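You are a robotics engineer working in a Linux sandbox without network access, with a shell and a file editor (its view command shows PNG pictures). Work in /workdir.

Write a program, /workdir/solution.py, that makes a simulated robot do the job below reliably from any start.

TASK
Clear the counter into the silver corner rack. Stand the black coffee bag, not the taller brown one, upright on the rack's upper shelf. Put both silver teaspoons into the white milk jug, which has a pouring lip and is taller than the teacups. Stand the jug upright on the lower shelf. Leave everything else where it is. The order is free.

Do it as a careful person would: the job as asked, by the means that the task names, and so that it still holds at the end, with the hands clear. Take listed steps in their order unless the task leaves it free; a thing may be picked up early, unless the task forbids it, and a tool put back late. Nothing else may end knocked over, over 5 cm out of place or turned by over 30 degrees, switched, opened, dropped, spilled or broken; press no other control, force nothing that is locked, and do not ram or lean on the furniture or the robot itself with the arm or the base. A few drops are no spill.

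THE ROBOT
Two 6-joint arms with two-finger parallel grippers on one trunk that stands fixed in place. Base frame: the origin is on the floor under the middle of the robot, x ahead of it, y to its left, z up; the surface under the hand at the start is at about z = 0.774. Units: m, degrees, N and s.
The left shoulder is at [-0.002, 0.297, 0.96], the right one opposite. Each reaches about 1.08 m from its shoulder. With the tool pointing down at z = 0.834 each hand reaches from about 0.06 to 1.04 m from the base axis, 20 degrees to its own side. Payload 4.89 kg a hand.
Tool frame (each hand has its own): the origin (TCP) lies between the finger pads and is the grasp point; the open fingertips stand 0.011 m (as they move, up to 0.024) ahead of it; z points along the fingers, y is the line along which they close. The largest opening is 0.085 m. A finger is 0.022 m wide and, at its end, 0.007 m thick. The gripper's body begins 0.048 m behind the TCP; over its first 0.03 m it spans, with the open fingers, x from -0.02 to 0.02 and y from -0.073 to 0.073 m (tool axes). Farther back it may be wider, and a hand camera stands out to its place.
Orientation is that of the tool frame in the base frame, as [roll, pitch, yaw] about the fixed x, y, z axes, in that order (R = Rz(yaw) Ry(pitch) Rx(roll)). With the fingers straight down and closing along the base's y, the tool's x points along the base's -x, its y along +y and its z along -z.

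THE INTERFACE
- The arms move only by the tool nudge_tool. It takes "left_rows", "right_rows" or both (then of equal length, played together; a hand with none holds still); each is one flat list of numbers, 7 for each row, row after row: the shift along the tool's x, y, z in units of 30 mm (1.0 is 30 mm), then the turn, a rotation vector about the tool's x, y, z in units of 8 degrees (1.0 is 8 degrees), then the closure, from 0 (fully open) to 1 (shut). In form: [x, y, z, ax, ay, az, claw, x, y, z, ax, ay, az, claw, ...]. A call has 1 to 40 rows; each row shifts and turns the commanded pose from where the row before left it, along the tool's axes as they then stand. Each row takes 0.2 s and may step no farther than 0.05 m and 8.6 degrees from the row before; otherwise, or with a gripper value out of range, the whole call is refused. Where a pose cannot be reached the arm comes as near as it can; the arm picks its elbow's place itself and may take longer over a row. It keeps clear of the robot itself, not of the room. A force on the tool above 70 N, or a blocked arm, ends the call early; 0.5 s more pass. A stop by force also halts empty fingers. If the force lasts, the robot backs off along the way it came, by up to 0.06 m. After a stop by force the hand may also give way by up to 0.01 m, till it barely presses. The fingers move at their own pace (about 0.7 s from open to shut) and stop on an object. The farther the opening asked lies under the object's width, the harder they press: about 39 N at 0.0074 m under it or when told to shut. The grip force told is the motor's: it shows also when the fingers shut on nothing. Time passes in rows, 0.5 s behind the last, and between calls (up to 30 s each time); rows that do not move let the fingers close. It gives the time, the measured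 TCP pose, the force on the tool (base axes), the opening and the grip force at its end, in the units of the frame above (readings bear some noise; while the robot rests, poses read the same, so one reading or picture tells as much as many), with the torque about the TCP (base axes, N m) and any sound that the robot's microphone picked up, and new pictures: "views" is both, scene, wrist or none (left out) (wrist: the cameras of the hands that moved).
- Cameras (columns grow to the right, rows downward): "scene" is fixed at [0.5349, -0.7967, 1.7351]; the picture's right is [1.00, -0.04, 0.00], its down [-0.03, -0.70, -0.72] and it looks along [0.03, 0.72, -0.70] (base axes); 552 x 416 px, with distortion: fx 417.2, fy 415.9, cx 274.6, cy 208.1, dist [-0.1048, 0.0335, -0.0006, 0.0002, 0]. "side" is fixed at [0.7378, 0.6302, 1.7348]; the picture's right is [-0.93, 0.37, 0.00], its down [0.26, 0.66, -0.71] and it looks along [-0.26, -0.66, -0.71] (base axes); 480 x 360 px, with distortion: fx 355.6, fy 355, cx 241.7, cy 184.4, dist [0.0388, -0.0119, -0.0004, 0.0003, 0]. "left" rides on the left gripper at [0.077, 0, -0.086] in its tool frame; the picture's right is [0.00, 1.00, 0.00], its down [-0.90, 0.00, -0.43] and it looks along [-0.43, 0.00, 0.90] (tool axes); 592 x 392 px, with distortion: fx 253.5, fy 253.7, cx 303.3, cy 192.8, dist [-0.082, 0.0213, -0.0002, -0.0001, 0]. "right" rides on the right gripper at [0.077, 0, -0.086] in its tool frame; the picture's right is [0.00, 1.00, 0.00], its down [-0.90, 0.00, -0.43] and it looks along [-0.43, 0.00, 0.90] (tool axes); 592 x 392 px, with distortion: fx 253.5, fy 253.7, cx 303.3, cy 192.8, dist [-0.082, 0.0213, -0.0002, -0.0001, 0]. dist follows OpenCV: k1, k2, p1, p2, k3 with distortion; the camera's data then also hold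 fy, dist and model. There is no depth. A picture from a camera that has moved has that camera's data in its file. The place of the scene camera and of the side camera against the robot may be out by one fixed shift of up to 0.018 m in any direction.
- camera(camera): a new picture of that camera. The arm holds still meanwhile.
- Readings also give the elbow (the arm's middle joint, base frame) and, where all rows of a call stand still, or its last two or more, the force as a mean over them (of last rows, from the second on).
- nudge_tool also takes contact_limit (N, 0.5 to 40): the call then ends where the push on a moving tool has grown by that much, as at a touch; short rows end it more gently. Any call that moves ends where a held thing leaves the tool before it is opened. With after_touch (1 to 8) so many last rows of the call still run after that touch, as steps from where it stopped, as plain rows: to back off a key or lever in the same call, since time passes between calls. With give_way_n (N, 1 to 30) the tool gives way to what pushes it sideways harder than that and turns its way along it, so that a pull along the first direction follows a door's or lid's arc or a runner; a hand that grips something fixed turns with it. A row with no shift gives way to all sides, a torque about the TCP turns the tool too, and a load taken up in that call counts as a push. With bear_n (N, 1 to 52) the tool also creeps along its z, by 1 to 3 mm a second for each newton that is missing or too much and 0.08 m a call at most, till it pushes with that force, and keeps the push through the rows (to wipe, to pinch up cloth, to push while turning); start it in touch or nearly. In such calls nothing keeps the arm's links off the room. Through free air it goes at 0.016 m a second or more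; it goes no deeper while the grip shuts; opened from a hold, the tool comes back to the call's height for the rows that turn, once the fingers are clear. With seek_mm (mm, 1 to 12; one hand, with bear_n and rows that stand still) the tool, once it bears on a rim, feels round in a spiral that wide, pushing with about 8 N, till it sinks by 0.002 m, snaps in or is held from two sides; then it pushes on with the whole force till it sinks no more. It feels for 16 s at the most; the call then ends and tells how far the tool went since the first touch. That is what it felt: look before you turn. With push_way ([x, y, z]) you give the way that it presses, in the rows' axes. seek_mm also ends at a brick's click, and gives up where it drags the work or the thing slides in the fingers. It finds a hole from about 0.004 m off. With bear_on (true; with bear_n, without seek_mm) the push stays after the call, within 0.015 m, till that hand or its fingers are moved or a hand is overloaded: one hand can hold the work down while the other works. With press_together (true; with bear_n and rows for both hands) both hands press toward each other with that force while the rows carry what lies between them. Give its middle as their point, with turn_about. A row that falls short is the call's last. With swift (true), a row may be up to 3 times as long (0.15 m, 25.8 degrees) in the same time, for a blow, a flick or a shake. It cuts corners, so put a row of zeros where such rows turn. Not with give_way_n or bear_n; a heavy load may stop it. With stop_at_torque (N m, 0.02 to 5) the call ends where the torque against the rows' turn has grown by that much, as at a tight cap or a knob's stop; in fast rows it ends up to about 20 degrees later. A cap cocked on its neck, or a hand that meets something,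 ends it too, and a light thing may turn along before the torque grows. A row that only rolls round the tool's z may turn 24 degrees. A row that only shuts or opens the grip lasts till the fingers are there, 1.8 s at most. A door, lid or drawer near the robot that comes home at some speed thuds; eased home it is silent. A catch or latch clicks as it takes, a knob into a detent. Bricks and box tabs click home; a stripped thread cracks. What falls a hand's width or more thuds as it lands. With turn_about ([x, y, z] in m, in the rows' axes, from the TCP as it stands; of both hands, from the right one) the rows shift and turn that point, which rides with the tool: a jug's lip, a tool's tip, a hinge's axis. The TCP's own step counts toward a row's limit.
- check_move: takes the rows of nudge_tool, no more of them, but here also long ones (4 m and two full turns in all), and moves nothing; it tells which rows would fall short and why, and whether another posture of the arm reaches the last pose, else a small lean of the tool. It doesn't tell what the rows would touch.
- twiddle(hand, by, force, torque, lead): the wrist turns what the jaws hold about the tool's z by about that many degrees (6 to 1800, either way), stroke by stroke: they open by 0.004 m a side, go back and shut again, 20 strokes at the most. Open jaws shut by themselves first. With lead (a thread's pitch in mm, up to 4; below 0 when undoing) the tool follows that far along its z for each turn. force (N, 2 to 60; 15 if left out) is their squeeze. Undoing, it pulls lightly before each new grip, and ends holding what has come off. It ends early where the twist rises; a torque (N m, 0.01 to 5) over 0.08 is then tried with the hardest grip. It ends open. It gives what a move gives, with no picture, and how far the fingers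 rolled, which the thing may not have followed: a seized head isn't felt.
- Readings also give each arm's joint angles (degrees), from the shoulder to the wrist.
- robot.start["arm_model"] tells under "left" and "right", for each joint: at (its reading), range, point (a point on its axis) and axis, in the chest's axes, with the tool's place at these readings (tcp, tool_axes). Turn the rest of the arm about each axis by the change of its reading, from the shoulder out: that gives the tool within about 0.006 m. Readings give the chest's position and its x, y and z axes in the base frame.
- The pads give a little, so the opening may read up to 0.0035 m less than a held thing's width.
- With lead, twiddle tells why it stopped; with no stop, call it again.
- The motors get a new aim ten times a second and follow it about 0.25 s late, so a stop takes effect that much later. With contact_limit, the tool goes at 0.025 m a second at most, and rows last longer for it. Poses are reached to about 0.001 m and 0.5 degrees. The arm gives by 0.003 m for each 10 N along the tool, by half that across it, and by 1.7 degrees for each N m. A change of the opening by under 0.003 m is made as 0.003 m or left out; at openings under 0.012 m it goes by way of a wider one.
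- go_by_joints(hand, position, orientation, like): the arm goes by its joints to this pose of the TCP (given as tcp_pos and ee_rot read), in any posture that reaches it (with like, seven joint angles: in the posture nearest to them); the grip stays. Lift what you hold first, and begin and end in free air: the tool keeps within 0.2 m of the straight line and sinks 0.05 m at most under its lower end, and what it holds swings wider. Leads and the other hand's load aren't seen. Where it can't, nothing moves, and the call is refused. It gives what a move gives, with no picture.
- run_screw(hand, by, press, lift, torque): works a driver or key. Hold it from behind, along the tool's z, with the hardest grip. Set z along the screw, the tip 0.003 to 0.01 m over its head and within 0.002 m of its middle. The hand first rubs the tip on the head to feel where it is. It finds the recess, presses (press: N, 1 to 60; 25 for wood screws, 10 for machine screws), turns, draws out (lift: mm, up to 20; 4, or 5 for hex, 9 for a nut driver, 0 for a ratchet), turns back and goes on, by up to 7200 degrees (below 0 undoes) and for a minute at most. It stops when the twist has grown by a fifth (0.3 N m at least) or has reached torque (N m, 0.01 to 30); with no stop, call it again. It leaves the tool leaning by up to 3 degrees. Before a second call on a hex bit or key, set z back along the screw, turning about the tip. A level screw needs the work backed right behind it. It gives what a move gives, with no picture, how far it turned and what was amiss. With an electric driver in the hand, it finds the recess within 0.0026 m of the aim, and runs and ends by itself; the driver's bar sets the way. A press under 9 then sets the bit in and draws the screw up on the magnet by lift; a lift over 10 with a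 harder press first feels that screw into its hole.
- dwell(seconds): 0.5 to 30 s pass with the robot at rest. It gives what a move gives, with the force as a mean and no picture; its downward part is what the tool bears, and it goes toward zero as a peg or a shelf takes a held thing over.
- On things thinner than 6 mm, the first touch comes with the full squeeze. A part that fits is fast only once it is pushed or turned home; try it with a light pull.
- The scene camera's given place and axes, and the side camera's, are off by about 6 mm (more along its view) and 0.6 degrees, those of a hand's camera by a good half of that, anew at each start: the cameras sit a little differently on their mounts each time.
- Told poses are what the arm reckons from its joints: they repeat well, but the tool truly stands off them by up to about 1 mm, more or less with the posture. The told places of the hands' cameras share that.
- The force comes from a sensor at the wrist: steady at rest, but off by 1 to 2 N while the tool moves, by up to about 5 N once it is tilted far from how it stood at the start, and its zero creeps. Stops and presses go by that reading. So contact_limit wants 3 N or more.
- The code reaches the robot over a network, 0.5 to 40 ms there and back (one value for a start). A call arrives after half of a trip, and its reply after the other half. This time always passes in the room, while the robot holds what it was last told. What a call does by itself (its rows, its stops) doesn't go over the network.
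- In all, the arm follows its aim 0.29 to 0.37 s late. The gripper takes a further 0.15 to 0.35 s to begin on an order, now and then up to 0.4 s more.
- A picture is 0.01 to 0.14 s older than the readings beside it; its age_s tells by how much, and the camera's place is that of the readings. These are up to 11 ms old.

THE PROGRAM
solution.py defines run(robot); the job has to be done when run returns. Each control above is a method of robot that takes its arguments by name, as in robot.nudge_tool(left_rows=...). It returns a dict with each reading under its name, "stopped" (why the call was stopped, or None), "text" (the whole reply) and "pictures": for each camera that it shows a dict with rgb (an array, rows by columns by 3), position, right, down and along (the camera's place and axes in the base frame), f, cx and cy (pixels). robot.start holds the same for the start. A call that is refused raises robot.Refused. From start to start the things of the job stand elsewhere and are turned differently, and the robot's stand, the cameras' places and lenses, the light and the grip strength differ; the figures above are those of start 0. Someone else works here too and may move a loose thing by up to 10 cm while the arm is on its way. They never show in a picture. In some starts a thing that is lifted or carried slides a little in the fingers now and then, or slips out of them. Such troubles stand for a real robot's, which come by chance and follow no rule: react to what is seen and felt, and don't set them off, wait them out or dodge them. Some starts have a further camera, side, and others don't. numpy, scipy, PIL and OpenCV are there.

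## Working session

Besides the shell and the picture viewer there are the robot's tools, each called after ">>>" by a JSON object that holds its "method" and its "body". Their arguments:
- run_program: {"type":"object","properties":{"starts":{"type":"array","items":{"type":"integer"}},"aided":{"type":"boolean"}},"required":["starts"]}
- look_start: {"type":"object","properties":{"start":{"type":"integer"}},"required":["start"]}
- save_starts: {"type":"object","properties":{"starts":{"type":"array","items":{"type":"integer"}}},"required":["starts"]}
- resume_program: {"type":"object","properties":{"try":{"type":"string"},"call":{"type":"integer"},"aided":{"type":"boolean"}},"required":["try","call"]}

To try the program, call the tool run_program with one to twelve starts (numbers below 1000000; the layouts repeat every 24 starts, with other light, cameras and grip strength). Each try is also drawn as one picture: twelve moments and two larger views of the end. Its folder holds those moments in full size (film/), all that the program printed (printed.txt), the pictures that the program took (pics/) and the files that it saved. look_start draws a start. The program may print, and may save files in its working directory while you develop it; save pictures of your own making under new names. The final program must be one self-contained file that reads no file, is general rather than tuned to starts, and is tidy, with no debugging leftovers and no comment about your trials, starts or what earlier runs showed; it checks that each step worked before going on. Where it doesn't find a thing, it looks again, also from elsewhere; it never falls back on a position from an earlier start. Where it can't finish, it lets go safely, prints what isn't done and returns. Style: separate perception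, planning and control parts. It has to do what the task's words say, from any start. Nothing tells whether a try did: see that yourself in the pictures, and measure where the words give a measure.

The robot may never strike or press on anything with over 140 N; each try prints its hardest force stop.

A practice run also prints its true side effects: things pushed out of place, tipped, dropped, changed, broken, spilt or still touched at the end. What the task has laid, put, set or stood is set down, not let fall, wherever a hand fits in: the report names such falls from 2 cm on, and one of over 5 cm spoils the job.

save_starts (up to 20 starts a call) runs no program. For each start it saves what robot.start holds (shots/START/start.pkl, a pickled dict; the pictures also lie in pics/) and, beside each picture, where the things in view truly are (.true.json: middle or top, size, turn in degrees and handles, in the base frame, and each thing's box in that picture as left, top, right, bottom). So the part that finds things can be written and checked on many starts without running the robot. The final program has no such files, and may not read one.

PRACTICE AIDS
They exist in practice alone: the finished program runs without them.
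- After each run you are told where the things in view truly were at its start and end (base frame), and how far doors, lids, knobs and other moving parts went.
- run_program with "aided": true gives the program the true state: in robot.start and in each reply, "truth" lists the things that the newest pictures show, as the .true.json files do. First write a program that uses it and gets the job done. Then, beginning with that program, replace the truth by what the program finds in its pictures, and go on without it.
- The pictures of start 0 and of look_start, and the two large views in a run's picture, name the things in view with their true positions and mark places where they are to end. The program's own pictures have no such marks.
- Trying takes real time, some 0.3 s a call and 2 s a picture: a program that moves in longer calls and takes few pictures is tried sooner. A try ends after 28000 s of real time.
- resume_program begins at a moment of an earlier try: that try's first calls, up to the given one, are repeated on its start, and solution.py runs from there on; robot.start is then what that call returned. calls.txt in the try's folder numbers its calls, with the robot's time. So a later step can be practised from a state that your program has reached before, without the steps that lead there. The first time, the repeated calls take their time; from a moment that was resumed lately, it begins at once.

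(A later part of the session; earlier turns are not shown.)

```bash
cd /workdir/dev/parts; cat 70_control.py; sed -n 1,250p 80_job.py
```

```text
# =============================================================================
# Control
# =============================================================================

ROW_SHIFT, ROW_TURN, ROWS_PER_CALL = 0.03, 8.0, 40
# The longest shift and turn of one row.
BRISK, STEADY, SLOW, CAREFUL, CREEP = (0.042, 7.5), (0.022, 5.0), (0.005, 2.0), (0.002, 1.0), (0.001, 1.0)
LIGHT_TOUCH, FIRM_TOUCH = 3.0, 10.0


class Trouble(Exception):
    """A step did not work out."""


def pace(leg, speed):
    """One pose for each row along a leg, easing in and out."""
    steps = np.array([gap(a, b) for a, b in zip(leg, leg[1:])])
    progress = np.r_[0.0, np.cumsum((steps / speed).max(1) + 1e-9)]
    ramp = 3.0 if speed[0] > SLOW[0] else 1.0
    for count in itertools.count(1):
        shares = np.minimum(np.minimum(np.arange(count) + 1, count - np.arange(count)) / ramp, 1.0)
        if shares.sum() >= progress[-1]:
            break
    places = np.interp(np.cumsum(shares) / shares.sum() * progress[-1], progress, np.arange(len(leg)))
    firsts = np.minimum(places.astype(int), len(leg) - 2)
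    return [leg[i] @ twist(untwist(inv(leg[i]) @ leg[i + 1]) * (place - i)) for i, place in zip(firsts, places)]


class Arm:
    """Moves one arm and reads its sensors."""

    def __init__(self, robot, hand):
        self.robot, self.hand = robot, hand
        self.reading = robot.start
        self.kinematics = Kinematics(hand, robot.start["arm_model"][hand], shift(*robot.start["chest position"]))
        self.asked_opening = self.opening
        self.home = self.kinematics.inverse(self.own(shift(0.37, -0.57, 1.3) @ TOOL_DOWN))

    def own(self, pose):
        """This arm's counterpart of a pose of the right one."""
        return self.kinematics.mirror @ pose @ self.kinematics.mirror

    @property
    def pose(self):
        axes = Rotation.from_euler("xyz", self.reading[f"{self.hand}_ee_rot"], degrees=True).as_matrix()
        return make_pose(axes, self.reading[f"{self.hand}_tcp_pos"])

    @property
    def joints(self):
        return np.delete(self.reading[f"{self.hand}_joint angles"], 2)

    @property
    def opening(self):
        return min(self.reading[f"{self.hand}_opening"], MAX_OPENING)

    @property
    def balls(self):
        return self.kinematics.balls(self.joints, self.opening)

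    def _play(self, steps, **options):
        """Send tool-frame steps as rows; gives why the robot stopped, or None."""
        closure = 1.0 - self.asked_opening / MAX_OPENING
        rows = [[*(step[:3] / ROW_SHIFT), *(step[3:] / ROW_TURN), closure] for step in steps]
        for first in range(0, len(rows), ROWS_PER_CALL):
            numbers = [float(value) for row in rows[first:first + ROWS_PER_CALL] for value in row]
            try:
                self.reading = self.robot.nudge_tool(**{f"{self.hand}_rows": numbers}, **options)
            except self.robot.Refused as refusal:
                raise Trouble(f"the {self.hand} arm refused a move: {refusal}") from refusal
            if self.reading["stopped"]:
                return self.reading["stopped"]
        return None

    def _follow(self, legs, speed, touch):
        distance, angle = gap(self.pose, legs[0][0])
        if distance > 0.003 or angle > 1.0:
            legs = [glide(self.pose, legs[0][0]), *legs]
        poses = [self.pose] + [pose for leg in legs for pose in pace(leg, speed)]
        steps = [untwist(inv(a) @ b) for a, b in zip(poses, poses[1:])]
        return self._play(steps, contact_limit=touch) if touch else self._play(steps + [np.zeros(6)])

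    def follow(self, legs, speed, guard=None):
        """Follow legs of tool poses to their end. A touch of the guard's force, or any other stop, is trouble."""
        goal = legs[-1][-1]
        stop = self._follow(legs, speed, guard)
        if not stop and 0.002 < gap(self.pose, goal)[0] < 0.04:
            stop = self._follow([glide(self.pose, goal)], SLOW, guard or FIRM_TOUCH)
        if stop or gap(self.pose, goal)[0] > 0.006:
            raise Trouble(stop or f"the {self.hand} arm fell short")

    def move(self, *poses, guard=FIRM_TOUCH):
        """Go slowly and straight from pose to pose."""
        self.follow([glide_through([self.pose, *poses])], SLOW, guard)

    def feel(self, *poses, speed=CREEP):
        """Go from pose to pose up to a light touch; tells whether there was one."""
        return bool(self._follow([glide_through([self.pose, *poses])], speed, LIGHT_TOUCH))

    def set_opening(self, opening):
        self.asked_opening = float(np.clip(opening, 0.0, MAX_OPENING))
        self._play([np.zeros(6)] * 3)

    def weigh(self):
        """The downward force on the resting tool."""
        self.reading = self.robot.dwell(seconds=0.5)
        return -self.reading[f"{self.hand}_ft_force"][2]


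# =============================================================================
# The job: moving about and looking
# =============================================================================

# Places (x, y, z) and attitudes (yaw, lean) from which the right hand looks over the counter; the left mirrors them.
SURVEY = [(0.33, -0.20, 1.12, 0, 0), (0.56, -0.18, 1.18, 20, 4), (0.46, -0.08, 1.22, 25, 40), (0.68, -0.40, 1.24, 0, 28)]
SURVEY_SHIFTS = [shift(), shift(0.03, -0.12, -0.02), shift(0.05, 0.08, 0.05)]


class Workplace:
    """The two arms, their cameras, and what they have found out about the room."""

    def __init__(self, robot):
        self.arms = {hand: Arm(robot, hand) for hand in HANDS}
        self.eyes = Eyes(robot, self.arms)
        self.found = Inventory()
        self.scene = Scene()
        self.survey_shifts = itertools.cycle(SURVEY_SHIFTS)

    def other(self, arm):
        return next(other for other in self.arms.values() if other is not arm)

    def space(self, arm, other_postures=None):
        """The arm's free space, with the other arm where it is or in all of the given postures."""
        other = self.other(arm)
        return Space(self.scene, arm.kinematics, Sweep(other.kinematics, other.joints if other_postures is None else other_postures))

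    def travel(self, arm, posture):
        """Bring an empty hand to a posture; tells whether there was a way."""
        if np.abs(arm.joints - posture).max() < 1.0:
            return True
        legs = plan_travel(self.space(arm), arm.joints, posture, max(arm.opening, arm.asked_opening))
        if legs:
            arm.follow(legs, BRISK)
        return bool(legs)

    def park(self, *arms):
        for arm in [arm for arm in arms if not self.travel(arm, arm.home)]:
            if not self.travel(arm, arm.home):
                raise Trouble(f"the {arm.hand} arm finds no way back")

    def post(self, arms, sight, other_postures=None):
        """Bring one of the arms to where its camera has that sight; gives the arm, or None."""
        options = [(cost, arm, posture) for arm in arms
                   for cost, posture in plan_viewpoints(self.space(arm, other_postures), arm.joints, MAX_OPENING, sight)]
        for _, arm, posture in sorted(options, key=lambda option: option[0]):
            if self.travel(arm, posture):
                if arm.asked_opening < MAX_OPENING:
                    arm.set_opening(MAX_OPENING)
                return arm
        return None

    def look_round(self, arms, sight, count):
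        """Views of a sight from several directions."""
        views = []
        for _ in range(count):
            arm = self.post(arms, replace(sight, shunned=[view.eye for view in views]))
            if arm:
                views.append(self.eyes.look(arm))
        return views

    def survey(self, arms):
        """Shots of the whole counter from high above it, from other places each time."""
        offset, shots = next(self.survey_shifts), []
        self.park(*arms)
        for arm in arms:
            arm.set_opening(MAX_OPENING)
            shots.append(self.eyes.shoot(arm))
            for x, y, z, yaw, lean in SURVEY:
                pose = arm.own(offset @ shift(x, y, z) @ turn("z", yaw) @ turn("y", -lean) @ TOOL_DOWN)
                if self.travel(arm, arm.kinematics.inverse(pose)):
                    shots.append(self.eyes.shoot(arm))
            self.park(arm)
        return shots

    def explore(self):
        """Find the things of the job and all that stands round them."""
        arms = list(self.arms.values())
        shots = [self.eyes.shoot(arm) for arm in arms]
        for _ in SURVEY_SHIFTS:
            shots += self.survey(arms)
            self.eyes.calibrate(shots)
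            views = [self.eyes.view(shot) for shot in shots]
            self.found = take_inventory(views)
            if self.found.complete:
                break
        if not self.found.rack:
            raise Trouble("the rack was not found")
        rack, views = self.found.rack.pose, past(views, self.found.things, 7)
        self.scene = Scene(rack[2, 3], find_wall(views, rack), self.found.things, *map_clutter(views, self.found))


# =============================================================================
# The job: one thing from the counter to its goal
# =============================================================================

class Handling:
    """Takes a thing to its goal, by way of a new grip where needed, and sets right what goes wrong.

    Subclasses tell how their thing is found (find, track), gripped (grips), and where it goes (goal, arrived).
    """
    TRIES = 12
    STOPOVER_COST = 4.0
    LEVEL = True          # it has to stay upright
    WATCHED = False       # the hand that takes it is too close to see it, so the other one looks on
    HOVER = 0.0           # how far over the grip the hand stops on its way in
    LOOK: tuple           # the distance and slant from which it shows well
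    LEAST_MATCH: float
    WIDTHS: tuple         # the openings that show that it is held
    PLAY: tuple           # how far it is likely to shift and turn in the fingers, in tool axes

    def __init__(self, place, thing):
        self.place, self.thing = place, thing
        self.arm = self.watcher = self.grip = self.stopovers = None
        self.hold = None      # the tool's pose in the thing's frame while it is held
        self.way_out = []     # the poses through which the hand came in
        self.lost = False
        self.tare = 0.0

    def run(self):
        trouble = None
        for _ in range(self.TRIES):
            try:
                if trouble:
                    self.recover()
                trouble = None
                if self.lost:
                    self.relocate()
                if self.hold is None:
                    if self.arrived():
                        return
                    self.choose_grip()
                    self.take()
                self.put()
            except Trouble as error:
                print(f"{self.thing.shape.name}: {error}")
                trouble = error
        self.abandon()
        raise Trouble(f"{trouble}")

    # --- what is known of the thing

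    @property
    def carried_shape(self):
        return self.thing.shape

    @property
    def free_arms(self):
        return [arm for arm in self.place.arms.values() if arm is not self.arm or self.hold is None]

    def sight(self, *poses):
        return Sight(np.vstack([apply(pose, np.outer((0.6, 1.4), self.thing.shape.middle)) for pose in poses]),
                     *self.LOOK, subjects=(self.thing,))

    def views(self):
        arms = [self.watcher] if self.WATCHED else [self.arm, self.watcher]
        views = [self.place.eyes.look(arm) for arm in arms if arm]
        return unhidden(views, self.place.scene.without(self.thing).things, self.thing.middle)

    def confirm(self, tolerance=0.012):
        """Look whether the thing stands where it is thought to; gives its pose as seen."""
        fit = self.track(self.views())
        if fit.seen < 0.3:
            return self.thing.pose
        if fit.match < self.LEAST_MATCH or gap(fit.pose, self.thing.pose)[0] > tolerance:
            raise Trouble("it is not where it was expected")
        return fit.pose

    def relocate(self):
        """Look for the thing round its last place, and then all over the counter."""
        place, others = self.place, self.place.scene.without(self.thing).things
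        x, y, _ = self.thing.middle
        middle = np.array([x, y, self.surface_under(x, y)])
        marks = middle + self.thing.shape.middle + ring(0.06, 0.0, 4)
        somewhere = Thing(Shape("search area", loft([ring(0.14, 0.0), ring(0.14, 2 * self.thing.shape.middle[2])])), shift(*middle))
        place.scene.things.append(somewhere)
        try:
            views = place.look_round(self.free_arms, Sight(marks, self.LOOK[0] + 0.1, 35, (self.thing, somewhere)), 3)
        finally:
            place.scene.things.remove(somewhere)
        fits = self.find(unhidden(views, others, marks.mean(0)), search_area(middle, (0.2, 0.2)))
        if not fits:
            views = [place.eyes.view(shot) for shot in place.survey(self.free_arms)]
            fits = self.find(past(views, others), whole_counter(place.scene.counter))
        if not fits:
            return self.missing()
        self.thing.pose, self.lost = fits[0].pose, False

    def surface_under(self, x, y):
        return self.place.scene.counter

    def missing(self):
        raise Trouble("it is nowhere to be seen")

    def holding(self):
        return self.WIDTHS[0] < self.arm.opening < self.WIDTHS[1]

    def check_hold(self):
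        self.thing.pose = self.arm.pose @ inv(self.hold)
        if not self.holding():
            raise Trouble("it is not between the fingers")

    def measure_hold(self, views):
        """Take in how the thing has slid or turned in the fingers."""
        fit = fit_held(views, self.carried_shape, self.arm.pose, self.grip.poses[0], np.array(self.PLAY))
        if fit.seen > 0.4 and fit.match > 0.25:
            self.hold = inv(fit.pose) @ self.arm.pose

    # --- planning

    def space(self, arm):
        """The arm's free space without the thing, with the other arm out of the way."""
        return self.place.space(arm, self.place.other(arm).home).replacing(self.thing)

    def choose_grip(self):
        spaces = {hand: self.space(arm) for hand, arm in self.place.arms.items()}
        grips, source, goal = self.grips(), on_counter(self.thing.pose), self.goal()
        transfer = plan_transfer(spaces, grips, source, goal)
        if transfer.cost > self.STOPOVER_COST + 6:
            spots = leading_on(spaces, grips, stopovers(self.place.scene.without(self.thing), self.thing.middle), goal)
            detour = plan_transfer(spaces, grips, source, spots)
            if detour.cost + self.STOPOVER_COST < transfer.cost:
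                transfer = replace(detour, stopovers=spots)
        if transfer.hand is None:
            raise Trouble("neither hand can get at it")
        self.arm, self.grip, self.stopovers = self.place.arms[transfer.hand], transfer.grip, transfer.stopovers

    def choose_place(self, start):
        places = self.goal() if self.stopovers is None else self.stopovers
        costs = leaving(self.space(self.arm), self.grip, places)[:, 0]
        space = self.place.space(self.arm, self.place.other(self.arm).home).replacing(self.thing)
        load = apply(inv(self.hold), self.carried_shape.skin[::len(self.carried_shape.skin) // 200 + 1])
        delivery = plan_delivery(space, start, self.grip, places, costs, load, self.LEVEL)
        if delivery is None:
            self.divert()
            raise Trouble("there is no way to its place")
        return delivery

    def divert(self):
        """Have the held thing put down on the counter instead."""
        self.stopovers = stopovers(self.place.scene.without(self.thing), self.thing.middle)

    # --- acting

    def post_watcher(self, sight, path):
        """Bring the other hand to where it sees the sight, clear of this hand's path of poses."""
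        other, postures = self.place.other(self.arm), self.arm.kinematics.inverse(np.array(path))
        sight = replace(sight, screen=self.place.space(other, postures[-1]).other)
        self.watcher = self.place.post([other], sight, postures)
```

```bash
cd /workdir/dev/parts; sed -n 250,530p 80_job.py; cat ../tracing.py ../build.sh ../rp.py ../tr.sh ../ed.py ../t31.py
```

```text
        self.watcher = self.place.post([other], sight, postures)
        if not self.watcher:
            self.place.park(other)

    def take(self):
        arm, grip, thing = self.arm, self.grip, self.thing
        self.watcher = None
        self.place.park(self.place.other(arm))
        if self.WATCHED:
            self.post_watcher(self.sight(thing.pose), [arm.pose, *thing.pose @ grip.entries[0]])
            self.confirm()
        arm.set_opening(grip.opening)
        if not self.place.travel(arm, arm.kinematics.inverse(thing.pose @ grip.entries[0, 0])):
            raise Trouble("there is no way to it")
        thing.pose = self.confirm()
        for entry in grip.entries[0, 1:]:
            self.way_out.append(arm.pose)
            arm.move(shift(z=self.HOVER) @ thing.pose @ entry)
            self.confirm()
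        self.tare = arm.weigh()
        self.shut()
        self.hold = grip.poses[0]
        if not self.holding():
            raise Trouble("the fingers missed it")
        self.way_out = [shift(z=height) @ thing.pose @ self.hold for height in (LIFT, 0.003)]

    def shut(self):
        self.arm.set_opening(0.0)

    def back_out(self):
        poses, self.way_out = self.way_out[::-1], []
        if poses:
            self.arm.move(*poses)

    def put(self):
        arm = self.arm
        spot, legs = self.choose_place(self.way_out[0] if self.way_out else arm.pose)
        pose, way = spot.poses[0], spot.ways[0]
        path = [arm.pose, *np.concatenate(legs)[::6], *pose @ self.grip.exits[0], *(shift(*step) @ pose @ self.hold for step in way)]
        self.post_watcher(self.sight(pose, shift(*way[-1]) @ pose), path)
        self.back_out()
        self.check_hold()
        arm.follow(legs, STEADY)
        self.check_hold()
        self.look_ahead()
        self.way_out = [arm.pose]
        self.set_down(pose, way)
        self.thing.pose = pose
        self.let_go()
        self.inspect()

    def look_ahead(self):
        self.measure_hold(self.views())

    def set_down(self, pose, way):
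        goal = pose @ self.hold
        for step in [*way[:0:-1], 0.012 * UP]:
            self.arm.move(shift(*step) @ goal, guard=5.0)
            self.way_out.append(self.arm.pose)
        if not self.arm.feel(shift(z=-0.012) @ goal):
            raise Trouble("nothing bears it there")
        self.check_hold()

    def let_go(self):
        """Open the fingers and draw them straight back as far as there is room."""
        arm = self.arm
        self.hold, self.way_out = None, []
        arm.set_opening(self.grip.opening)
        poses = np.array(straight_in(arm.pose))
        room = self.space(arm).room(arm.kinematics.inverse(poses), arm.opening)
        arm.move(poses[np.argmax(room >= min(room[-1], 0.0))])

    def inspect(self):
        self.thing.pose = self.confirm(tolerance=0.03)

    def recover(self):
        if self.hold is not None:
            self.thing.pose = self.arm.pose @ inv(self.hold)
            if not self.holding():
                self.let_go()
        self.lost = self.hold is None
        self.back_out()

    def abandon(self):
        """Put down whatever is still held."""
        with contextlib.suppress(Trouble):
            self.recover()
            if self.hold is not None:
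                self.divert()
                self.put()
        if self.hold is not None:
            self.arm.feel(shift(z=self.place.scene.counter - self.arm.pose[2, 3]) @ self.arm.pose, speed=CAREFUL)
            self.let_go()


class ShelfHandling(Handling):
    """For a thing that is to stand on one of the rack's shelves."""
    SHELF: str

    def goal(self):
        return fitting_places(self.place.scene.without(self.thing), self.carried_shape, on_shelf(self.place.found.rack.pose, self.SHELF))

    def surface_under(self, x, y):
        rack = self.place.found.rack.pose
        from_corner = apply(inv(rack), (x, y, 0.0))[:2] - RACK_CORNER
        return rack[2, 3] + SHELF_HEIGHTS[self.SHELF] * (from_corner.max() < 0 and norm(from_corner) < RACK_RADIUS)

    def arrived(self):
        return self.surface_under(*self.thing.middle[:2]) > self.place.scene.counter + 0.005


class BagHandling(ShelfHandling):
    SHELF, WATCHED, STOPOVER_COST = "upper", True, 12.0
    LOOK, LEAST_MATCH, WIDTHS, PLAY = (0.42, 60), 0.22, (0.0004, 0.02), (0.008, 0.002, 0.008, 3.0, 6.0, 3.0)

    def find(self, views, area):
        return [track_bag(views, fit.pose) for fit in find_bags(views, area)]

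    def track(self, views):
        return track_bag(views, self.thing.pose)

    def grips(self):
        return bag_grips()

    def sight(self, *poses):
        """The bag is best seen from its broad sides."""
        sight = super().sight(*poses)
        return replace(sight, shunned=sight.marks.mean(0) + np.outer((1, -1), poses[0][:3, 0]) + 0.5 * UP)

    def set_down(self, pose, way):
        """The soft bag gives no clear touch, so it is lowered step by step until its weight is off the hand."""
        arm = self.arm
        foot = apply(arm.pose @ inv(self.hold), HANGING_BAG.corners[:4])
        weight = arm.weigh() - self.tare
        x, y, _ = apply(pose, HANGING_BAG.corners[:4]).mean(0) - foot.mean(0)
        arm.move(shift(x, y) @ arm.pose, shift(x, y, pose[2, 3] + 0.015 - foot[:, 2].min()) @ arm.pose)
        for _ in range(14):
            if arm.weigh() - self.tare < 0.3 * weight:
                break
            arm.move(shift(z=-0.003) @ arm.pose)
        else:
            raise Trouble("nothing bears it there")
        leaning = pose @ BAG_LEAN @ self.hold
        leaning[2, 3] = arm.pose[2, 3] - 0.003 - (foot[:, 2].mean() - foot[:, 2].min()) / 2
        arm.move(leaning)


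class JugHandling(ShelfHandling):
    SHELF = "lower"
    LOOK, LEAST_MATCH, WIDTHS, PLAY = (0.32, 55), 0.2, (0.05, 0.08), (0.003, 0.001, 0.003, 1.0, 4.0, 1.0)

    def find(self, views, area):
        return find_jugs(views, area)

    def track(self, views):
        return track_jug(views, self.thing.pose)

    def grips(self):
        return jug_grips()

    def measure_hold(self, views):
        fit = fit_held(views, JUG, self.arm.pose, self.grip.poses[0], np.array(self.PLAY))
        if fit.seen > 0.4 and fit.match > 0.25:
            self.hold = inv(fit.pose) @ self.arm.pose


class SpoonHandling(Handling):
    TRIES, LEVEL, HOVER = 16, False, 0.005
    LOOK, LEAST_MATCH, WIDTHS, PLAY = (0.3, 55), 0.4, (0.0045, 0.011), (0.004, 0.001, 0.002, 2.0, 5.0, 1.5)

    def __init__(self, place, thing, inside):
        super().__init__(place, thing)
        self.jug = place.found.jug
        self.inside = inside    # for each spoon in the jug, its pose in the jug's frame

    def find(self, views, area):
        return find_spoons(views, area)

    def track(self, views):
        return track_spoon(views, self.thing.pose)

    def grips(self):
        return spoon_grips()

    def goal(self):
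        handles = [apply(self.jug.pose @ pose, SPOON_END) for pose in self.inside.values()]
        return in_jug(self.jug.pose, *handles)

    def arrived(self):
        return self.thing in self.inside

    def space(self, arm):
        """The fingers go down to just over the jug's rim."""
        spoons = [Thing(SPOON, self.jug.pose @ pose) for pose in self.inside.values()]
        return super().space(arm).replacing(self.jug, Thing(RIMLESS_JUG, self.jug.pose), *spoons)

    def sight(self, *poses):
        if self.stopovers is not None:
            return super().sight(*poses)
        return Sight(apply(self.jug.pose, np.outer((0.02, 0.09, 0.15), UP)), *self.LOOK, subjects=(self.thing, self.jug))

    def shut(self):
        """The fingertips feel for the counter, so that they get under the stem's edges."""
        self.arm.feel(shift(z=-2 * self.HOVER) @ self.arm.pose)
        self.arm.move(shift(z=0.0005) @ self.arm.pose)
        super().shut()

    def confirm_jug(self):
        """Look whether the jug is still in its place, and find it if not."""
        finder = JugHandling(self.place, self.jug)
        finder.watcher = self.watcher
        try:
            finder.confirm(tolerance=0.006)
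        except Trouble:
            self.back_out()
            finder.arm, finder.hold = self.arm, self.hold
            finder.relocate()
            raise Trouble("the jug has moved") from None

    def look_ahead(self):
        if self.stopovers is None:
            self.confirm_jug()
        super().look_ahead()

    def set_down(self, pose, way):
        if self.stopovers is not None:
            return super().set_down(pose, way)
        goal = pose @ self.hold
        self.arm.move(shift(*way[-1]) @ goal)
        self.arm.feel(*(shift(*step) @ goal for step in way[-2::-1]), speed=CAREFUL)
        if self.holding() and self.arm.pose[2, 3] - goal[2, 3] > 0.045:
            raise Trouble("it does not go in")
        self.confirm_jug()

    def inspect(self):
        if self.stopovers is not None:
            return super().inspect()
        views = [self.place.eyes.look(arm) for arm in (self.arm, self.watcher) if arm]
        self.settle(find_handle(views, self.jug.pose).pose)

    def settle(self, pose):
        """From now on the spoon is a part of the jug."""
        self.inside[self.thing] = inv(self.jug.pose) @ pose
        self.place.scene.things.remove(self.thing)
        self.jug.shape, self.lost = FULL_JUG, False

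    def missing(self):
        if norm((self.thing.middle - self.jug.middle)[:2]) > 0.05:
            super().missing()
        self.settle(self.thing.pose)


def run(robot):
    place = Workplace(robot)
    try:
        place.explore()
    except Trouble as trouble:
        print(f"Nothing is done: {trouble}.")
        return
    found, inside = place.found, {}
    spoons = [*found.spoons, None, None]
    steps = [("the black coffee bag on the upper shelf", found.bag and BagHandling(place, found.bag)),
             ("the first teaspoon in the jug", found.jug and spoons[0] and SpoonHandling(place, spoons[0], inside)),
             ("the second teaspoon in the jug", found.jug and spoons[1] and SpoonHandling(place, spoons[1], inside)),
             ("the jug on the lower shelf", found.jug and JugHandling(place, found.jug))]
    for aim, handling in steps:
        try:
            if not handling:
                raise Trouble("not found")
            handling.run()
            print(f"Done: {aim}.")
        except Trouble as trouble:
            print(f"Not done: {aim} ({trouble}).")
    with contextlib.suppress(Trouble):
        place.park(*place.arms.values())


# ---- dev tracing (never in the final program)
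import pickle, time, traceback, sys
np.set_printoptions(precision=3, suppress=True, linewidth=220)
_LOG=[]; _T=open('trace.txt','w',buffering=1); _S=dict(truth=None,time=0,t0=time.time(),stack=[])
def _say(*a): print(f"{_S['time']:.0f}s/{time.time()-_S['t0']:.0f}",*a,file=_T)
def _true_pose(t):
    if 'size' not in t:
        c=np.array(t['corners']); k=max(range(4),key=lambda k:(norm((c[k]-c[k-1])[:2])>.108)*10+c[k,2]+c[k-1,2])
        return shift(*t['centre'])@turn('z',bearing((c[k]+c[k-1])/2-c.mean(0))-90)@shift(z=-.116)
    P=shift(*t['centre'])@turn('z',t['yaw'])@shift(z=-t['size'][2]/2)
    return P@shift(-.018) if t['name']=='milk jug' else P
def _versus(shape,pose):
    c=[t for t in _S['truth'] or [] if t['name']==shape.name.replace('black ','') and t.get('size',[0]*3)[2]<.25]
    if not c: return ''
    m=apply(pose,(.018,0,.05) if 'jug' in shape.name else shape.middle); t=min(c,key=lambda t:norm(t['centre']-m))
    return f"true-seen {np.round((t['centre']-m)@pose[:3,:3]*1000)} yaw {wrap(bearing(_true_pose(t)[:3,0])-bearing(pose[:3,0])):.0f} tilt {t.get('tilt')}/{tilt(pose):.0f}"+(f" top {t['top_z']-pose[2,3]:.3f}" if 'top_z' in t else '')
class _Robot:
    def __init__(s,r): s.r=r
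    def __getattr__(s,n):
        f=getattr(s.r,n)
        if n not in('camera','nudge_tool','dwell'): return f
        def g(**k):
            r=f(**k); _S['time']=r.get('time',_S['time'])
            if n=='camera':
                _S['truth']=(_S['truth'] or [] if _S.get('last')=='camera' else [])+(r.get('truth') or [])
            _S['last']=n
            if n=='nudge_tool' and r['stopped']:
                h='left' if 'left_rows' in k else 'right'; _say('     stop',r['stopped'][:90],r[h+'_ft_force'],r[h+'_opening'])
            snd=[l for l in r['text'].split('\n') if 'sound' in l or 'heard' in l]
            if snd: _say('     SOUND',snd)
            return r
        return g
def _wrap(owner,name,after):
    f=owner[name] if isinstance(owner,dict) else owner.__dict__[name]
    def g(*a,**k):
        _S['stack'].append(name)
        try: r=f(*a,**k)
        finally: _S['stack'].pop()
        try: after(r,*a)
        except Exception: _say('trace error',traceback.format_exc())
        return r
    if isinstance(owner,dict): owner[name]=g
    else: setattr(owner,name,g)
def _shot(r,eyes,arm):
    _LOG.append(dict(tag='/'.join(_S['stack']),what=_S.get('what'),cam=arm.hand,pic=r.picture,truth=_S['truth'],arms={h:(a.pose,a.joints,a.opening) for h,a in eyes.arms.items()},
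        expect=_S['h'].thing.pose if 'h' in _S else None,things=[(t.shape.name,t.pose) for t in _S['h'].place.scene.things] if 'h' in _S else None))
_wrap(Eyes,'shoot',_shot)
_G=globals()
for _n,_sh in(('track_bag',BAG),('track_jug',JUG),('track_spoon',SPOON)):
    _wrap(_G,_n,lambda f,v,p,_n=_n,_sh=_sh:_say(f'   #{len(_LOG)-1} {_n} {f.match:.2f}/{f.seen:.1f} moved {gap(p,f.pose)[0]*1e3:.0f}',_versus(_sh,f.pose)))
for _n,_sh in(('find_bags',BAG),('find_jugs',JUG),('find_spoons',SPOON)):
    _wrap(_G,_n,lambda F,*a,_n=_n,_sh=_sh:_say(f'   #{len(_LOG)-1} {_n}',[f'{f.match:.2f}/{f.seen:.1f} {f.pose[:3,3]} {bearing(f.pose[:3,0]):.0f}' for f in F]))
_wrap(_G,'find_handle',lambda f,*a:_say(f'   #{len(_LOG)-1} handle {f.match:.2f}/{f.seen:.1f}',_versus(SPOON,f.pose)))
_wrap(_G,'fit_held',lambda f,v,sh,tool,hold,*a:_say(f'   #{len(_LOG)-1} held {f.match:.2f}/{f.seen:.1f}',np.round(untwist(inv(tool)@f.pose@hold)*([1000]*3+[1]*3)),_versus(sh,f.pose)))
_wrap(_G,'plan_transfer',lambda t,*a:_say('  plan',t.hand,round(t.cost,1),'' if t.grip is None else t.grip.poses[0][:3,2]))
_wrap(_G,'plan_delivery',lambda d,*a:_say('  delivery',d and (d[0].poses[0][:3,3],round(bearing(d[0].poses[0][:3,0])),len(d[1]))))
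_wrap(_G,'find_wall',lambda w,v,rack:_say('rack',rack[:3,3],round(bearing(rack[:3,0]),1),'wall',round((inv(rack)@w)[0,3],3)))
_wrap(Arm,'weigh',lambda w,a:_say(f'     weigh {w:.1f} z {a.pose[2,3]:.4f} open {a.opening}'))
_wrap(Workplace,'post',lambda a,*_:a or _say('  NO POST'))
for _c,_n in[(Workplace,'explore'),(Workplace,'survey')]+[(c,n) for c in(Handling,BagHandling,JugHandling,SpoonHandling) for n in('take','relocate','look_ahead','inspect','confirm_jug','shut') if n in c.__dict__]: _wrap(_c,_n,lambda *a:None)
for _c in(Handling,BagHandling,SpoonHandling): _wrap(_c,'set_down',lambda r,h,pose,way:_say(f'   down dz {(h.arm.pose-pose@h.hold)[2,3]*1e3:.1f} open {h.arm.opening}'))
_hrun=Handling.run
def _run_h(h):
    _S['h']=h; _S['what']=h.thing.shape.name; _say('==',h.thing.shape.name); return _hrun(h)
Handling.run=_run_h
_tinit=Trouble.__init__
def _ti(s,*a): _say('  TROUBLE',str(a[0])[:100],'in','/'.join(_S['stack'])); _tinit(s,*a)
Trouble.__init__=_ti
_run=run
def run(robot):
    try: _run(_Robot(robot)); _say('end')
    except Exception: print(traceback.format_exc()); _say(traceback.format_exc())
    finally:
        for e in _LOG: e['pic']=dict(e['pic'],rgb=cv2.imencode('.png',np.asarray(e['pic']['rgb']))[1])
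        pickle.dump(_LOG,open('log.pkl','wb'))
#!/bin/bash
# build.sh [extra dev files appended]  -> /workdir/solution.py ; lib.py is always the plain build
cd /workdir/dev; cat parts/*.py > lib.py
if [ "$1" != "-" ]; then cat lib.py "$@" > ../solution.py; fi
"""replay helpers: workplace(run) rebuilds the Workplace from a run's log on a kinematic stand-in robot"""
import os,sys,time,resource
from dv import *
import lib
class Fake:
    class Refused(Exception): pass
    def __init__(s,n):
        s.start,s.th=load(n if n<40 else n%24); s.r=dict(s.start); s.r['stopped']=None
        s.K={h:Kinematics(h,s.start['arm_model'][h],shift(*s.start['chest position'])) for h in HANDS}
        s.T={h:make_pose(Rotation.from_euler('xyz',s.start[h+'_ee_rot'],degrees=True).as_matrix(),s.start[h+'_tcp_pos']) for h in HANDS}
    def put(s,h,T,o):
        s.T[h]=T; s.r[h+'_tcp_pos']=T[:3,3].tolist(); s.r[h+'_ee_rot']=Rotation.from_matrix(T[:3,:3]).as_euler('xyz',degrees=True)
        s.r[h+'_joint angles']=np.insert(s.K[h].inverse(T),2,0); s.r[h+'_opening']=o
    def dwell(s,**k): return dict(s.r)
    def nudge_tool(s,**k):
        for h in HANDS:
            for r in np.reshape(k.get(h+'_rows',[]),(-1,7)):
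                assert norm(r[:3])*.03<=.05 and norm(r[3:6])*8<=8.6,r
                s.T[h]=s.T[h]@twist(np.r_[r[:3]*.03,r[3:6]*8])
            if h+'_rows' in k: s.put(h,s.T[h],.085*(1-r[6]))
        return dict(s.r)
def goto(W,e):
    for h,(P,q,o) in e['arms'].items(): W.robot.put(h,P,o); W.robot.r[h+'_joint angles']=np.insert(q,2,0)
    for a in W.arms.values(): a.reading=dict(W.robot.r); a.asked_opening=a.opening
def shot(W,i):
    e=W.log[i]; goto(W,e); W.robot.camera=lambda camera:dict(pictures={camera:e['pic']}); return W.eyes.shoot(W.arms[e['cam']])
def view(W,i): return W.eyes.view(shot(W,i))
def workplace(run,cache=True):
    R=Fake(int(run.split('start')[1])); W=Workplace(R); W.robot=R; W.log=log(run); f=f'/workdir/runs/{run}/wp.pkl'
    if cache and os.path.exists(f):
        W.eyes.mounts,P,cl,W.scene.spots,W.scene.wall=pickle.load(open(f,'rb'))
        T=[p is not None and Thing(s,p) or None for s,p in zip((RACK,BROWN_BAG,BAG,JUG,SPOON,SPOON),P)]
        W.found=Inventory(*T[:4],T[4:]); W.scene.things=W.found.things; W.scene.counter=P[0][2,3]
        W.scene.clutter=DistanceField(np.unpackbits(cl[0],count=np.prod(cl[1])).reshape(cl[1])>0,*cl[2:]); return W
    S=[shot(W,i) for i,e in enumerate(W.log) if e['tag']=='survey']; W.eyes.calibrate(S); cache or mem('calib')
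    V=[W.eyes.view(s) for s in S]; cache or mem('views'); F=W.found=take_inventory(V); cache or mem('inv'); V=past(V,F.things,7)
    W.scene=Scene(F.rack.pose[2,3],find_wall(V,F.rack.pose),F.things,*map_clutter(V,F)); c=W.scene.clutter; cache or mem('clutter')
    pickle.dump((W.eyes.mounts,[t and t.pose for t in (F.rack,F.brown_bag,F.bag,F.jug,*F.spoons)],(np.packbits(c.values<=0),c.values.shape,c.origin,c.step),W.scene.spots,W.scene.wall),open(f,'wb'))
    return W
def true_workplace(n):
    R=Fake(n); W=Workplace(R); W.robot=R; W.scene,T=true_scene(R.th); W.found=Inventory(T['rack'],T['brown'],T.get('bag'),T.get('jug'),T['spoons'])
    for h,a in W.arms.items(): R.put(h,a.kinematics.forward(a.home),.085)
    for a in W.arms.values(): a.reading=dict(R.r)
    return W
#!/bin/bash
# tr.sh run start... : compact trace (section filter in $S: regex of the '==' line)
r=$(printf %03d $1); shift
for s in "$@"; do echo "--- $s"; awk -v S="${S:-.}" '/ == /{p=($0~S)} p' /workdir/runs/${r}_start$s/trace.txt | sed -E 's/^([0-9]+)s\/[0-9]+ +/\1 /; s/true-seen //; s/open //; s/stopped in row //; s/\((left|right) hand\): //; s/the force on the tool changed by as much as was asked; the ?c?/touch/; s/; the commanded pose is now the( measured o?)?//; s/array//; s/  +/ /g; s/\. / /g; s/\.\]/]/; s/\[ /[/g; s/ tilt (0|None)\/0//; s/track_//' | uniq | awk '/weigh/{printf "w%s@%s ", $3,substr($5,3); next} {print}' | grep -Ev "${X:-^$}" | cut -c1-${W:-300}; done
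def sub(f,a,b,c=1):
    p=f if '/' in f else '/workdir/dev/parts/'+f
    s=open(p).read(); assert a in s,(f,a); open(p,'w').write(s.replace(a,b,c))
def between(f,a,b,new):
    """replace from the start of a up to (not including) b; b=None: to the end"""
    p=f if '/' in f else '/workdir/dev/parts/'+f
    s=open(p).read(); i=s.index(a); j=len(s) if b is None else s.index(b,i+len(a)); open(p,'w').write(s[:i]+new+s[j:])
from rp import *
G=bag_grips(); print(len(G.poses))
def desc(p): return (int(np.sign(p[0,3])),round(np.degrees(np.arccos(-p[2,2]))),'up' if p[2,0]>0 else 'dn')
print(sorted({desc(p) for p in G.poses if p[0,3]>0}))
for n in range(24):
    W=true_workplace(n)
    h=BagHandling(W,W.found.bag); sp={k:h.space(a) for k,a in W.arms.items()}; L=inv(W.found.rack.pose)@h.thing.pose; goal=h.goal(); out=[]
    t=plan_transfer(sp,G,on_counter(h.thing.pose),goal)
    print(n,L[:2,3].round(2),round(bearing(L[:3,0])),t.hand and t.hand[0],round(t.cost,1),t.hand and desc(t.grip.poses[0]),'take',[round(taking(s,G,on_counter(h.thing.pose)).min(),1).item() for s in sp.values()])
```

```bash
cd /workdir/dev; cat x1.py | head -90; echo ------; cat x2.py | head -80; cat dv.py common.py sheet.py; ls ../runs | tr '\n' ' '; df -h /workdir | tail -1
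```

```text
def body_grips():
    rows=[]
    for side,slant,lean,yaw,z,roll in itertools.product((1,-1),(30,38,45,55,65,75),(0,-14),(-12,0,12),(.12,),(0,180)):
        att=turn('z',yaw)@turn('x',lean)@turn('y',side*slant)@TOOL_DOWN@turn('z',roll)
        for d in np.arange(.046,0.0,-.003):
            pose=shift(side*(.0592-d),.009,z)@att
            if fits_hand(BAG,pose,.085): rows.append(plain_grip(pose,(.046-d)*60+abs(yaw)/12+(lean==0)*.3)); break
    return Grips(*columns(rows),width=.04,opening=.085)
class X(BagHandling):
    carried_shape=BAG; WIDTHS=(.003,.08); TRIES=3; PLAY=(.005,.002,.005,3,6,3)
    def grips(s): return body_grips()
    def shut(s):
        a=s.arm; out=[]
        for o in np.arange(.066,.01,-.005):
            a.set_opening(o); f=a.reading[a.hand+'_grip_force']; out.append((round(o*1e3),round(a.opening*1e3),f))
            if f>s.F: break
        _say('   SHUT',out); s.place.eyes.look(s.watcher)
    def back_out(s):
        super().back_out()
        if s.hold is not None: s.arm.weigh(); s.place.eyes.look(s.watcher); _say('   lifted',s.arm.reading[s.arm.hand+'_grip_force'],_versus(BAG,s.arm.pose@inv(s.hold)))
    def set_down(s,pose,way):
        _say('   carried',s.arm.reading[s.arm.hand+'_grip_force']); Handling.set_down(s,pose,way); s.arm.weigh(); s.place.eyes.look(s.watcher); _say('   set',_versus(BAG,pose))
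def _run(robot):
    W=Workplace(robot); W.explore(); h=X(W,W.found.bag); h.F=20; h.run()
------

KEYS={(0.8, -0.383): 0, (0.856, -0.315): 0, (0.833, -0.299): 1, (0.822, -0.268): 1, (0.876, -0.265): 2, (0.816, -0.322): 2, (0.842, -0.362): 3, (0.804, -0.376): 3, (0.906, -0.371): 4, (0.935, -0.26): 4}
O=(28,28,20,20,34,14)
LOC=[(52,.024,.10,O),(45,.016,.10,O),(52,.024,.08,O),(45,.016,.08,O),(45,.028,.09,O)]
def _run(robot):
    W=Workplace(robot); th=robot.start['truth']; a,w=W.arms['right'],W.arms['left']
    def bag(th): return [t for t in th if t['name']=='coffee bag' and t.get('size',[0]*3)[2]<.25][0]
    t=bag(th); P=_true_pose(t); z0=P[2,3]; slant,d,z,ops=LOC[KEYS[min(KEYS,key=lambda k:norm(np.subtract(k,t['centre'][:2])))]]
    r=[t for t in th if 'lower' in t['name']][0]; rack=shift(*r['top'])@shift(z=-.0135)@turn('z',r['yaw']+90)
    B=Thing(BAG,P); W.scene=Scene(z0,rack@shift(.143),[Thing(RACK,rack),B]); W.park(a,w); _say('== loc',slant,d,z)
    def look(): robot.camera(camera='scene'); return bag(_S['truth'])
    side=-np.sign(P[0,0])
    def grip(slump):
        y=np.interp(z,(.097,.16,.232),(.002,.021,.044))+slump*(z/.232)**1.5
        return shift(side*(.0592-d),y,z)@turn('x',-14*(z>.11))@turn('y',side*slant)@TOOL_DOWN@turn('z',90+90*side)
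    G=P@grip(0); W.travel(a,a.kinematics.inverse(shift(z=.02)@G@shift(z=-.08))); a.move(shift(z=.02)@G@shift(z=-.02),G)
    for o in ops:
        a.set_opening(.085); t0=look(); tare=a.weigh(); a.set_opening(o/1000); a.weigh(); f=a.reading['right_grip_force']; o1=a.opening; t1=look()
        def d_(t): return np.round((np.subtract(t['centre'],t0['centre'])@P[:3,:3])*1000).astype(int)
        ok=True
        try: a.move(shift(z=.035)@G)
        except Trouble: ok=False
        fs=[]
        for k in range(4): wt=a.weigh()-tare; fs.append(a.reading['right_grip_force'])
        t2=look(); c=np.array(t2.get('corners',np.zeros((4,3)))); W.eyes.shoot(a)
        try: a.move(G)
        except Trouble: pass
        a.set_opening(.085); a.weigh(); t3=look(); W.eyes.shoot(a); a.move(G@shift(z=-.01)); t4=look()
        _say(f'R {o} {o1*1e3:.0f} F{f} {fs[-1]} shut{d_(t1)} lift{d_(t2)} tilt {np.degrees((c[0,2]-c[1,2])/.118):.0f} {np.degrees((c[3,2]-c[2,2])/.118):.0f} open{d_(t3)} back{d_(t4)}',ok)
        if abs(d_(t4)[2])>8: return
        Q=_true_pose(t4); yaw=(wrap(bearing(Q[:3,0])-bearing(P[:3,0]))+90)%180-90
        P=shift(*t4['centre'][:2],z0)@turn('z',bearing(P[:3,0])+yaw)@shift(y=-.014); G=P@grip(.022); a.move(G)
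from common import *
from lib import *
def true_pose(t):
    if 'top' in t: return shift(*t['top'])@shift(z=-SHELF_HEIGHTS['lower' if 'lower' in t['name'] else 'upper'])@turn('z',t['yaw']+90)
    P=shift(*t['centre'])@turn('z',t['yaw'])@shift(z=-t['size'][2]/2)
    return P@shift(-.019) if t['name']=='milk jug' else P
def draw(v,items,k=2,crop=None,pad=20):
    im=bright((v.rgb/v.white*100).clip(0,255).astype(np.uint8),k); allp=[]
    for sh,P,col in items:
        if sh is RACK:
            for part in sh.parts:
                cv2.polylines(im,[cv2.convexHull(np.round((v.project(apply(P,part))+.5)*k-.5).astype(np.int32))],True,col,1)
            allp.append(v.project(apply(P,sh.corners))); continue
        o=outline(v,sh,P,3); px=v.project(apply(P,o.points)); allp.append(px)
        for p in px: cv2.circle(im,tuple(int(a) for a in np.round((p+.5)*k-.5)),1 if k>1.5 else 0,col,-1)
    if crop:
        px=np.vstack(allp).clip(0,v.grey.shape[::-1]); c=(px.min(0)+px.max(0))/2; r=(px.max(0)-px.min(0)).max()/2+pad; s=crop/(2*r*k)
        im=cv2.warpAffine(im,np.array([[s,0,-(c[0]-r)*k*s],[0,s,-(c[1]-r)*k*s]]),(crop,crop),flags=cv2.INTER_LINEAR)
    return im
CLUT=[(-.24,-.16,.08,.021),(-.28,-.35,.08,.021),(-.27,-.57,.08,.021),(-.30,.28,.055,.03),(-.27,.42,.045,.046),(-.25,.6,.11,.025),(0,.3,.1,.062),(.03,.46,.05,.08)]
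def true_scene(th,tall=None):
    rack=true_pose([t for t in th if 'lower' in t['name']][0]); z=rack[2,3]
    T={'rack':Thing(RACK,rack),'brown':Thing(BROWN_BAG,rack@shift(.088,-.435)@turn('z',-90)),'spoons':[]}
    for t in th:
        if t['name']=='coffee bag' and t['size'][2]<.25: T['bag']=Thing(BAG,true_pose(t))
        if t['name']=='milk jug': T['jug']=Thing(FULL_JUG,true_pose(t))
        if t['name']=='teaspoon': T['spoons'].append(Thing(SPOON,true_pose(t)))
    P=lattice(np.arange(.1,1.3,.005),np.arange(-.9,.9,.005),z+np.arange(0,.2,.005)); Q=apply(inv(rack),P); f=np.zeros(P.shape[:3],bool)
    for x,y,r,h in CLUT: f|=(np.hypot(Q[...,0]-x,Q[...,1]-y)<r)&(Q[...,2]<(tall or h))
    bad=(f|(Q[...,0]<-.645)|(Q[...,0]>.14)|(Q[...,1]>.76)|((Q[...,0]<-.46)&(Q[...,1]<-.44)))[:,:,0]; ok=ndimage.distance_transform_edt(~bad)*.005>.09
    return Scene(z,rack@shift(.143),[T[k] for k in('rack','brown','bag','jug') if k in T]+T['spoons'],DistanceField(f,P[0,0,0],.005),P[::3,::3,0][ok[::3,::3]]),T
def log(run): return pickle.load(open(glob.glob(f'/workdir/runs/{run}/log.pkl')[0],'rb'))
BALL=np.vstack([ring(math.cos(a),math.sin(a),8) for a in np.radians([-65,-22,22,65])])*1.08
def mkview(e,mounts,K):
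    h=e['cam']; P,q,o=e['arms'][h]; v=View(e['pic']['rgb'],Lens.of(e['pic']),P@mounts[h]); parts=[apply(P,p) for p in hand_parts(o)]
    oh='left' if h=='right' else 'right'; c,r=K[oh].balls(e['arms'][oh][1],e['arms'][oh][2])
    parts+=[a+b*BALL for a,b in zip(c,r)]
    v.clear=1-cv2.dilate(v.cover(parts),disc(4)).astype(np.float32); v.e=e; v.tag=e['tag']
    return v
RUNS=['005_start0','005_start3','005_start4','008_start1','008_start2','008_start3','008_start5','008_start6','008_start7']
def views_of(run):
    L=log(run); st,th=load(int(run.split('start')[1])%24 if int(run.split('start')[1])>39 else int(run.split('start')[1]))
    K={h:Kinematics(h,st['arm_model'][h],shift(*st['chest position'])) for h in HANDS}
    M={h:find_mount([e['pic'] for e in L if e['cam']==h and e['tag'] in('start','survey')]) for h in HANDS}
    return [mkview(e,M,K) for e in L if e['cam'] in HANDS],th

def err(P,Q):
    d=untwist(inv(P)@Q); return f"[{d[0]*1e3:.0f} {d[1]*1e3:.0f} {d[2]*1e3:.0f} {d[5]:.0f}]"
def heightmap(cl,things,k=1.6):
    f=cl.values<=0; H=(f*np.arange(1,f.shape[2]+1)).max(2)
    im=cv2.applyColorMap((H*9).astype(np.uint8),cv2.COLORMAP_JET)[...,::-1].copy(); im[H==0]=0
    for t in things:
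        for p in t.parts: cv2.polylines(im,[cv2.convexHull(((p[:,1::-1]-cl.origin[1::-1])/cl.step).round().astype(np.int32))],True,(255,255,255))
    return cv2.resize(im[::-1,::-1],None,fx=k,fy=k,interpolation=cv2.INTER_NEAREST)
def log(run):
    L=pickle.load(open(f'/workdir/runs/{run}/log.pkl','rb'))
    for e in L:
        if np.ndim(e['pic']['rgb'])<3: e['pic']['rgb']=cv2.imdecode(e['pic']['rgb'],1)
        if e['tag'].startswith('explore'): e['tag']='survey'
    return L
import pickle, json, glob, numpy as np, cv2
def load(s):
    st=pickle.load(open(f'/workdir/shots/{s}/start.pkl','rb'))
    th={}
    for f in glob.glob(f'/workdir/shots/{s}/pics/*.true.json'):
        for t in json.load(open(f))['things']:
            th[(t['name'],tuple(t.get('centre',t.get('top'))))]=t
    return st,list(th.values())
def save(name,rgb): cv2.imwrite(f'/workdir/view/{name}.png',np.ascontiguousarray(rgb[...,::-1]) if rgb.ndim==3 else rgb)
def grid(ims,nc):
    h=max(i.shape[0] for i in ims); w=max(i.shape[1] for i in ims)
    nr=(len(ims)+nc-1)//nc
    o=np.zeros((h*nr,w*nc,3),np.uint8)
    for k,i in enumerate(ims):
        if i.ndim==2: i=np.dstack([i]*3)
        o[k//nc*h:k//nc*h+i.shape[0],k%nc*w:k%nc*w+i.shape[1]]=i
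    return o
def bright(im,k=1,top=None):
    if k!=1: im=cv2.resize(im,None,fx=k,fy=k,interpolation=cv2.INTER_CUBIC if k>1 else cv2.INTER_AREA)
    top=top or np.percentile(im,99.5)
    return (255*np.clip(im/top,0,1)**0.75).astype(np.uint8)
def lab(im,t):
    im=np.ascontiguousarray(im).copy(); cv2.putText(im,t,(5,16),0,0.5,(255,255,0),1); return im
np.set_printoptions(precision=4,suppress=True,linewidth=160)
"""sheet.py run:i,j run:k ... [-k scale] [-c cols]: logged pictures side by side"""
import sys
from dv import *
a=sys.argv[1:]; k=1; c=2
if '-k' in a: i=a.index('-k'); k=float(a[i+1]); del a[i:i+2]
if '-c' in a: i=a.index('-c'); c=int(a[i+1]); del a[i:i+2]
ims=[]
for s in a:
    run,ids=s.split(':'); n,st=run.split('_'); L=log(f'{int(n):03d}_start{st}')
    ims+=[lab(bright(L[int(i)]['pic']['rgb'],k),f"{run} #{i} {L[int(i)]['tag']}") for i in ids.split(',')]
save('sheet',grid(ims,c))
003_start0 004_start0 004_start3 004_start4 005_start0 005_start3 005_start4 006_start4 007_start0 008_start1 008_start2 008_start3 008_start5 008_start6 008_start7 009_start0 009_start4 010_start10 010_start11 010_start12 010_start13 010_start14 010_start2 010_start3 010_start5 010_start6 010_start7 010_start8 010_start9 011_start0 011_start10 011_start13 011_start19 011_start2 011_start21 011_start3 011_start5 011_start6 011_start8 012_start0 012_start10 012_start14 012_start15 012_start17 012_start18 012_start22 012_start4 012_start6 012_start7 013_start0 013_start10 013_start14 013_start15 013_start17 013_start18 013_start22 013_start4 013_start6 013_start7 /dev/vda        252G  3.1G   79G   4% /
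```

```bash
cd /workdir/dev; export OMP_NUM_THREADS=1; ./build.sh -; time python t31.py
```

```text
70
[(1, 42, 'dn'), (1, 42, 'up'), (1, 47, 'dn'), (1, 47, 'up'), (1, 52, 'dn'), (1, 52, 'up'), (1, 58, 'dn'), (1, 58, 'up'), (1, 65, 'dn'), (1, 65, 'up'), (1, 72, 'dn'), (1, 72, 'up')]
0 [-0.05 -0.32] 27 r 1.1 (-1, 58, 'up') take [inf, 0.6]
1 [ 0.09 -0.29] -90 None inf None take [inf, inf]
2 [-0.04 -0.45] -78 r 5.3 (-1, 47, 'dn') take [inf, 4.1]
3 [-0.05 -0.27] 135 r 2.0 (1, 52, 'up') take [inf, 1.5]
4 [ 0.01 -0.26] -176 r 1.3 (1, 58, 'dn') take [inf, 0.6]
5 [-0.05 -0.29] -59 r 3.9 (-1, 52, 'up') take [inf, 3.4]
6 [-0.04 -0.33] 3 r 1.4 (-1, 58, 'dn') take [inf, 0.7]
7 [-0.02 -0.25] 165 r 1.4 (1, 58, 'dn') take [2.6, 0.7]
8 [ 0.04 -0.25] 134 r 6.2 (1, 52, 'dn') take [inf, 5.6]
9 [-0.02 -0.3 ] 95 r 23.6 (-1, 42, 'up') take [inf, 23.1]
10 [-0.01 -0.27] 21 r 1.3 (-1, 58, 'dn') take [inf, 0.6]
11 [ 0.06 -0.25] 56 r 3.4 (-1, 58, 'up') take [inf, 2.9]
12 [ 0.01 -0.25] 53 r 1.4 (-1, 65, 'dn') take [inf, 0.4]
13 [ 0.07 -0.25] 60 r 5.8 (-1, 42, 'up') take [inf, 5.3]
14 [-0.03 -0.24] -175 r 1.3 (1, 58, 'dn') take [inf, 0.7]
15 [-0.04 -0.29] 168 r 1.4 (1, 58, 'dn') take [inf, 0.7]
16 [ 0.06 -0.25] 37 r 1.5 (-1, 58, 'up') take [inf, 1.0]
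17 [-0.03 -0.29] 168 r 1.3 (1, 58, 'dn') take [inf, 0.7]
18 [ 0.04 -0.28] 14 r 1.4 (-1, 58, 'dn') take [inf, 0.7]
19 [ 0.05 -0.23] -2 r 1.4 (-1, 58, 'dn') take [inf, 0.7]
20 [ 0.03 -0.3 ] 165 r 1.7 (1, 58, 'up') take [inf, 1.1]
21 [-0.03 -0.35] -93 r 13.7 (1, 52, 'up') take [inf, 13.1]
22 [ 0.06 -0.31] 22 r 3.4 (-1, 58, 'dn') take [inf, 2.7]
23 [-0.04 -0.3 ] -101 r 2.7 (1, 58, 'up') take [inf, 2.1]
real	0m36.409s
user	0m34.590s
sys	0m1.804s
```

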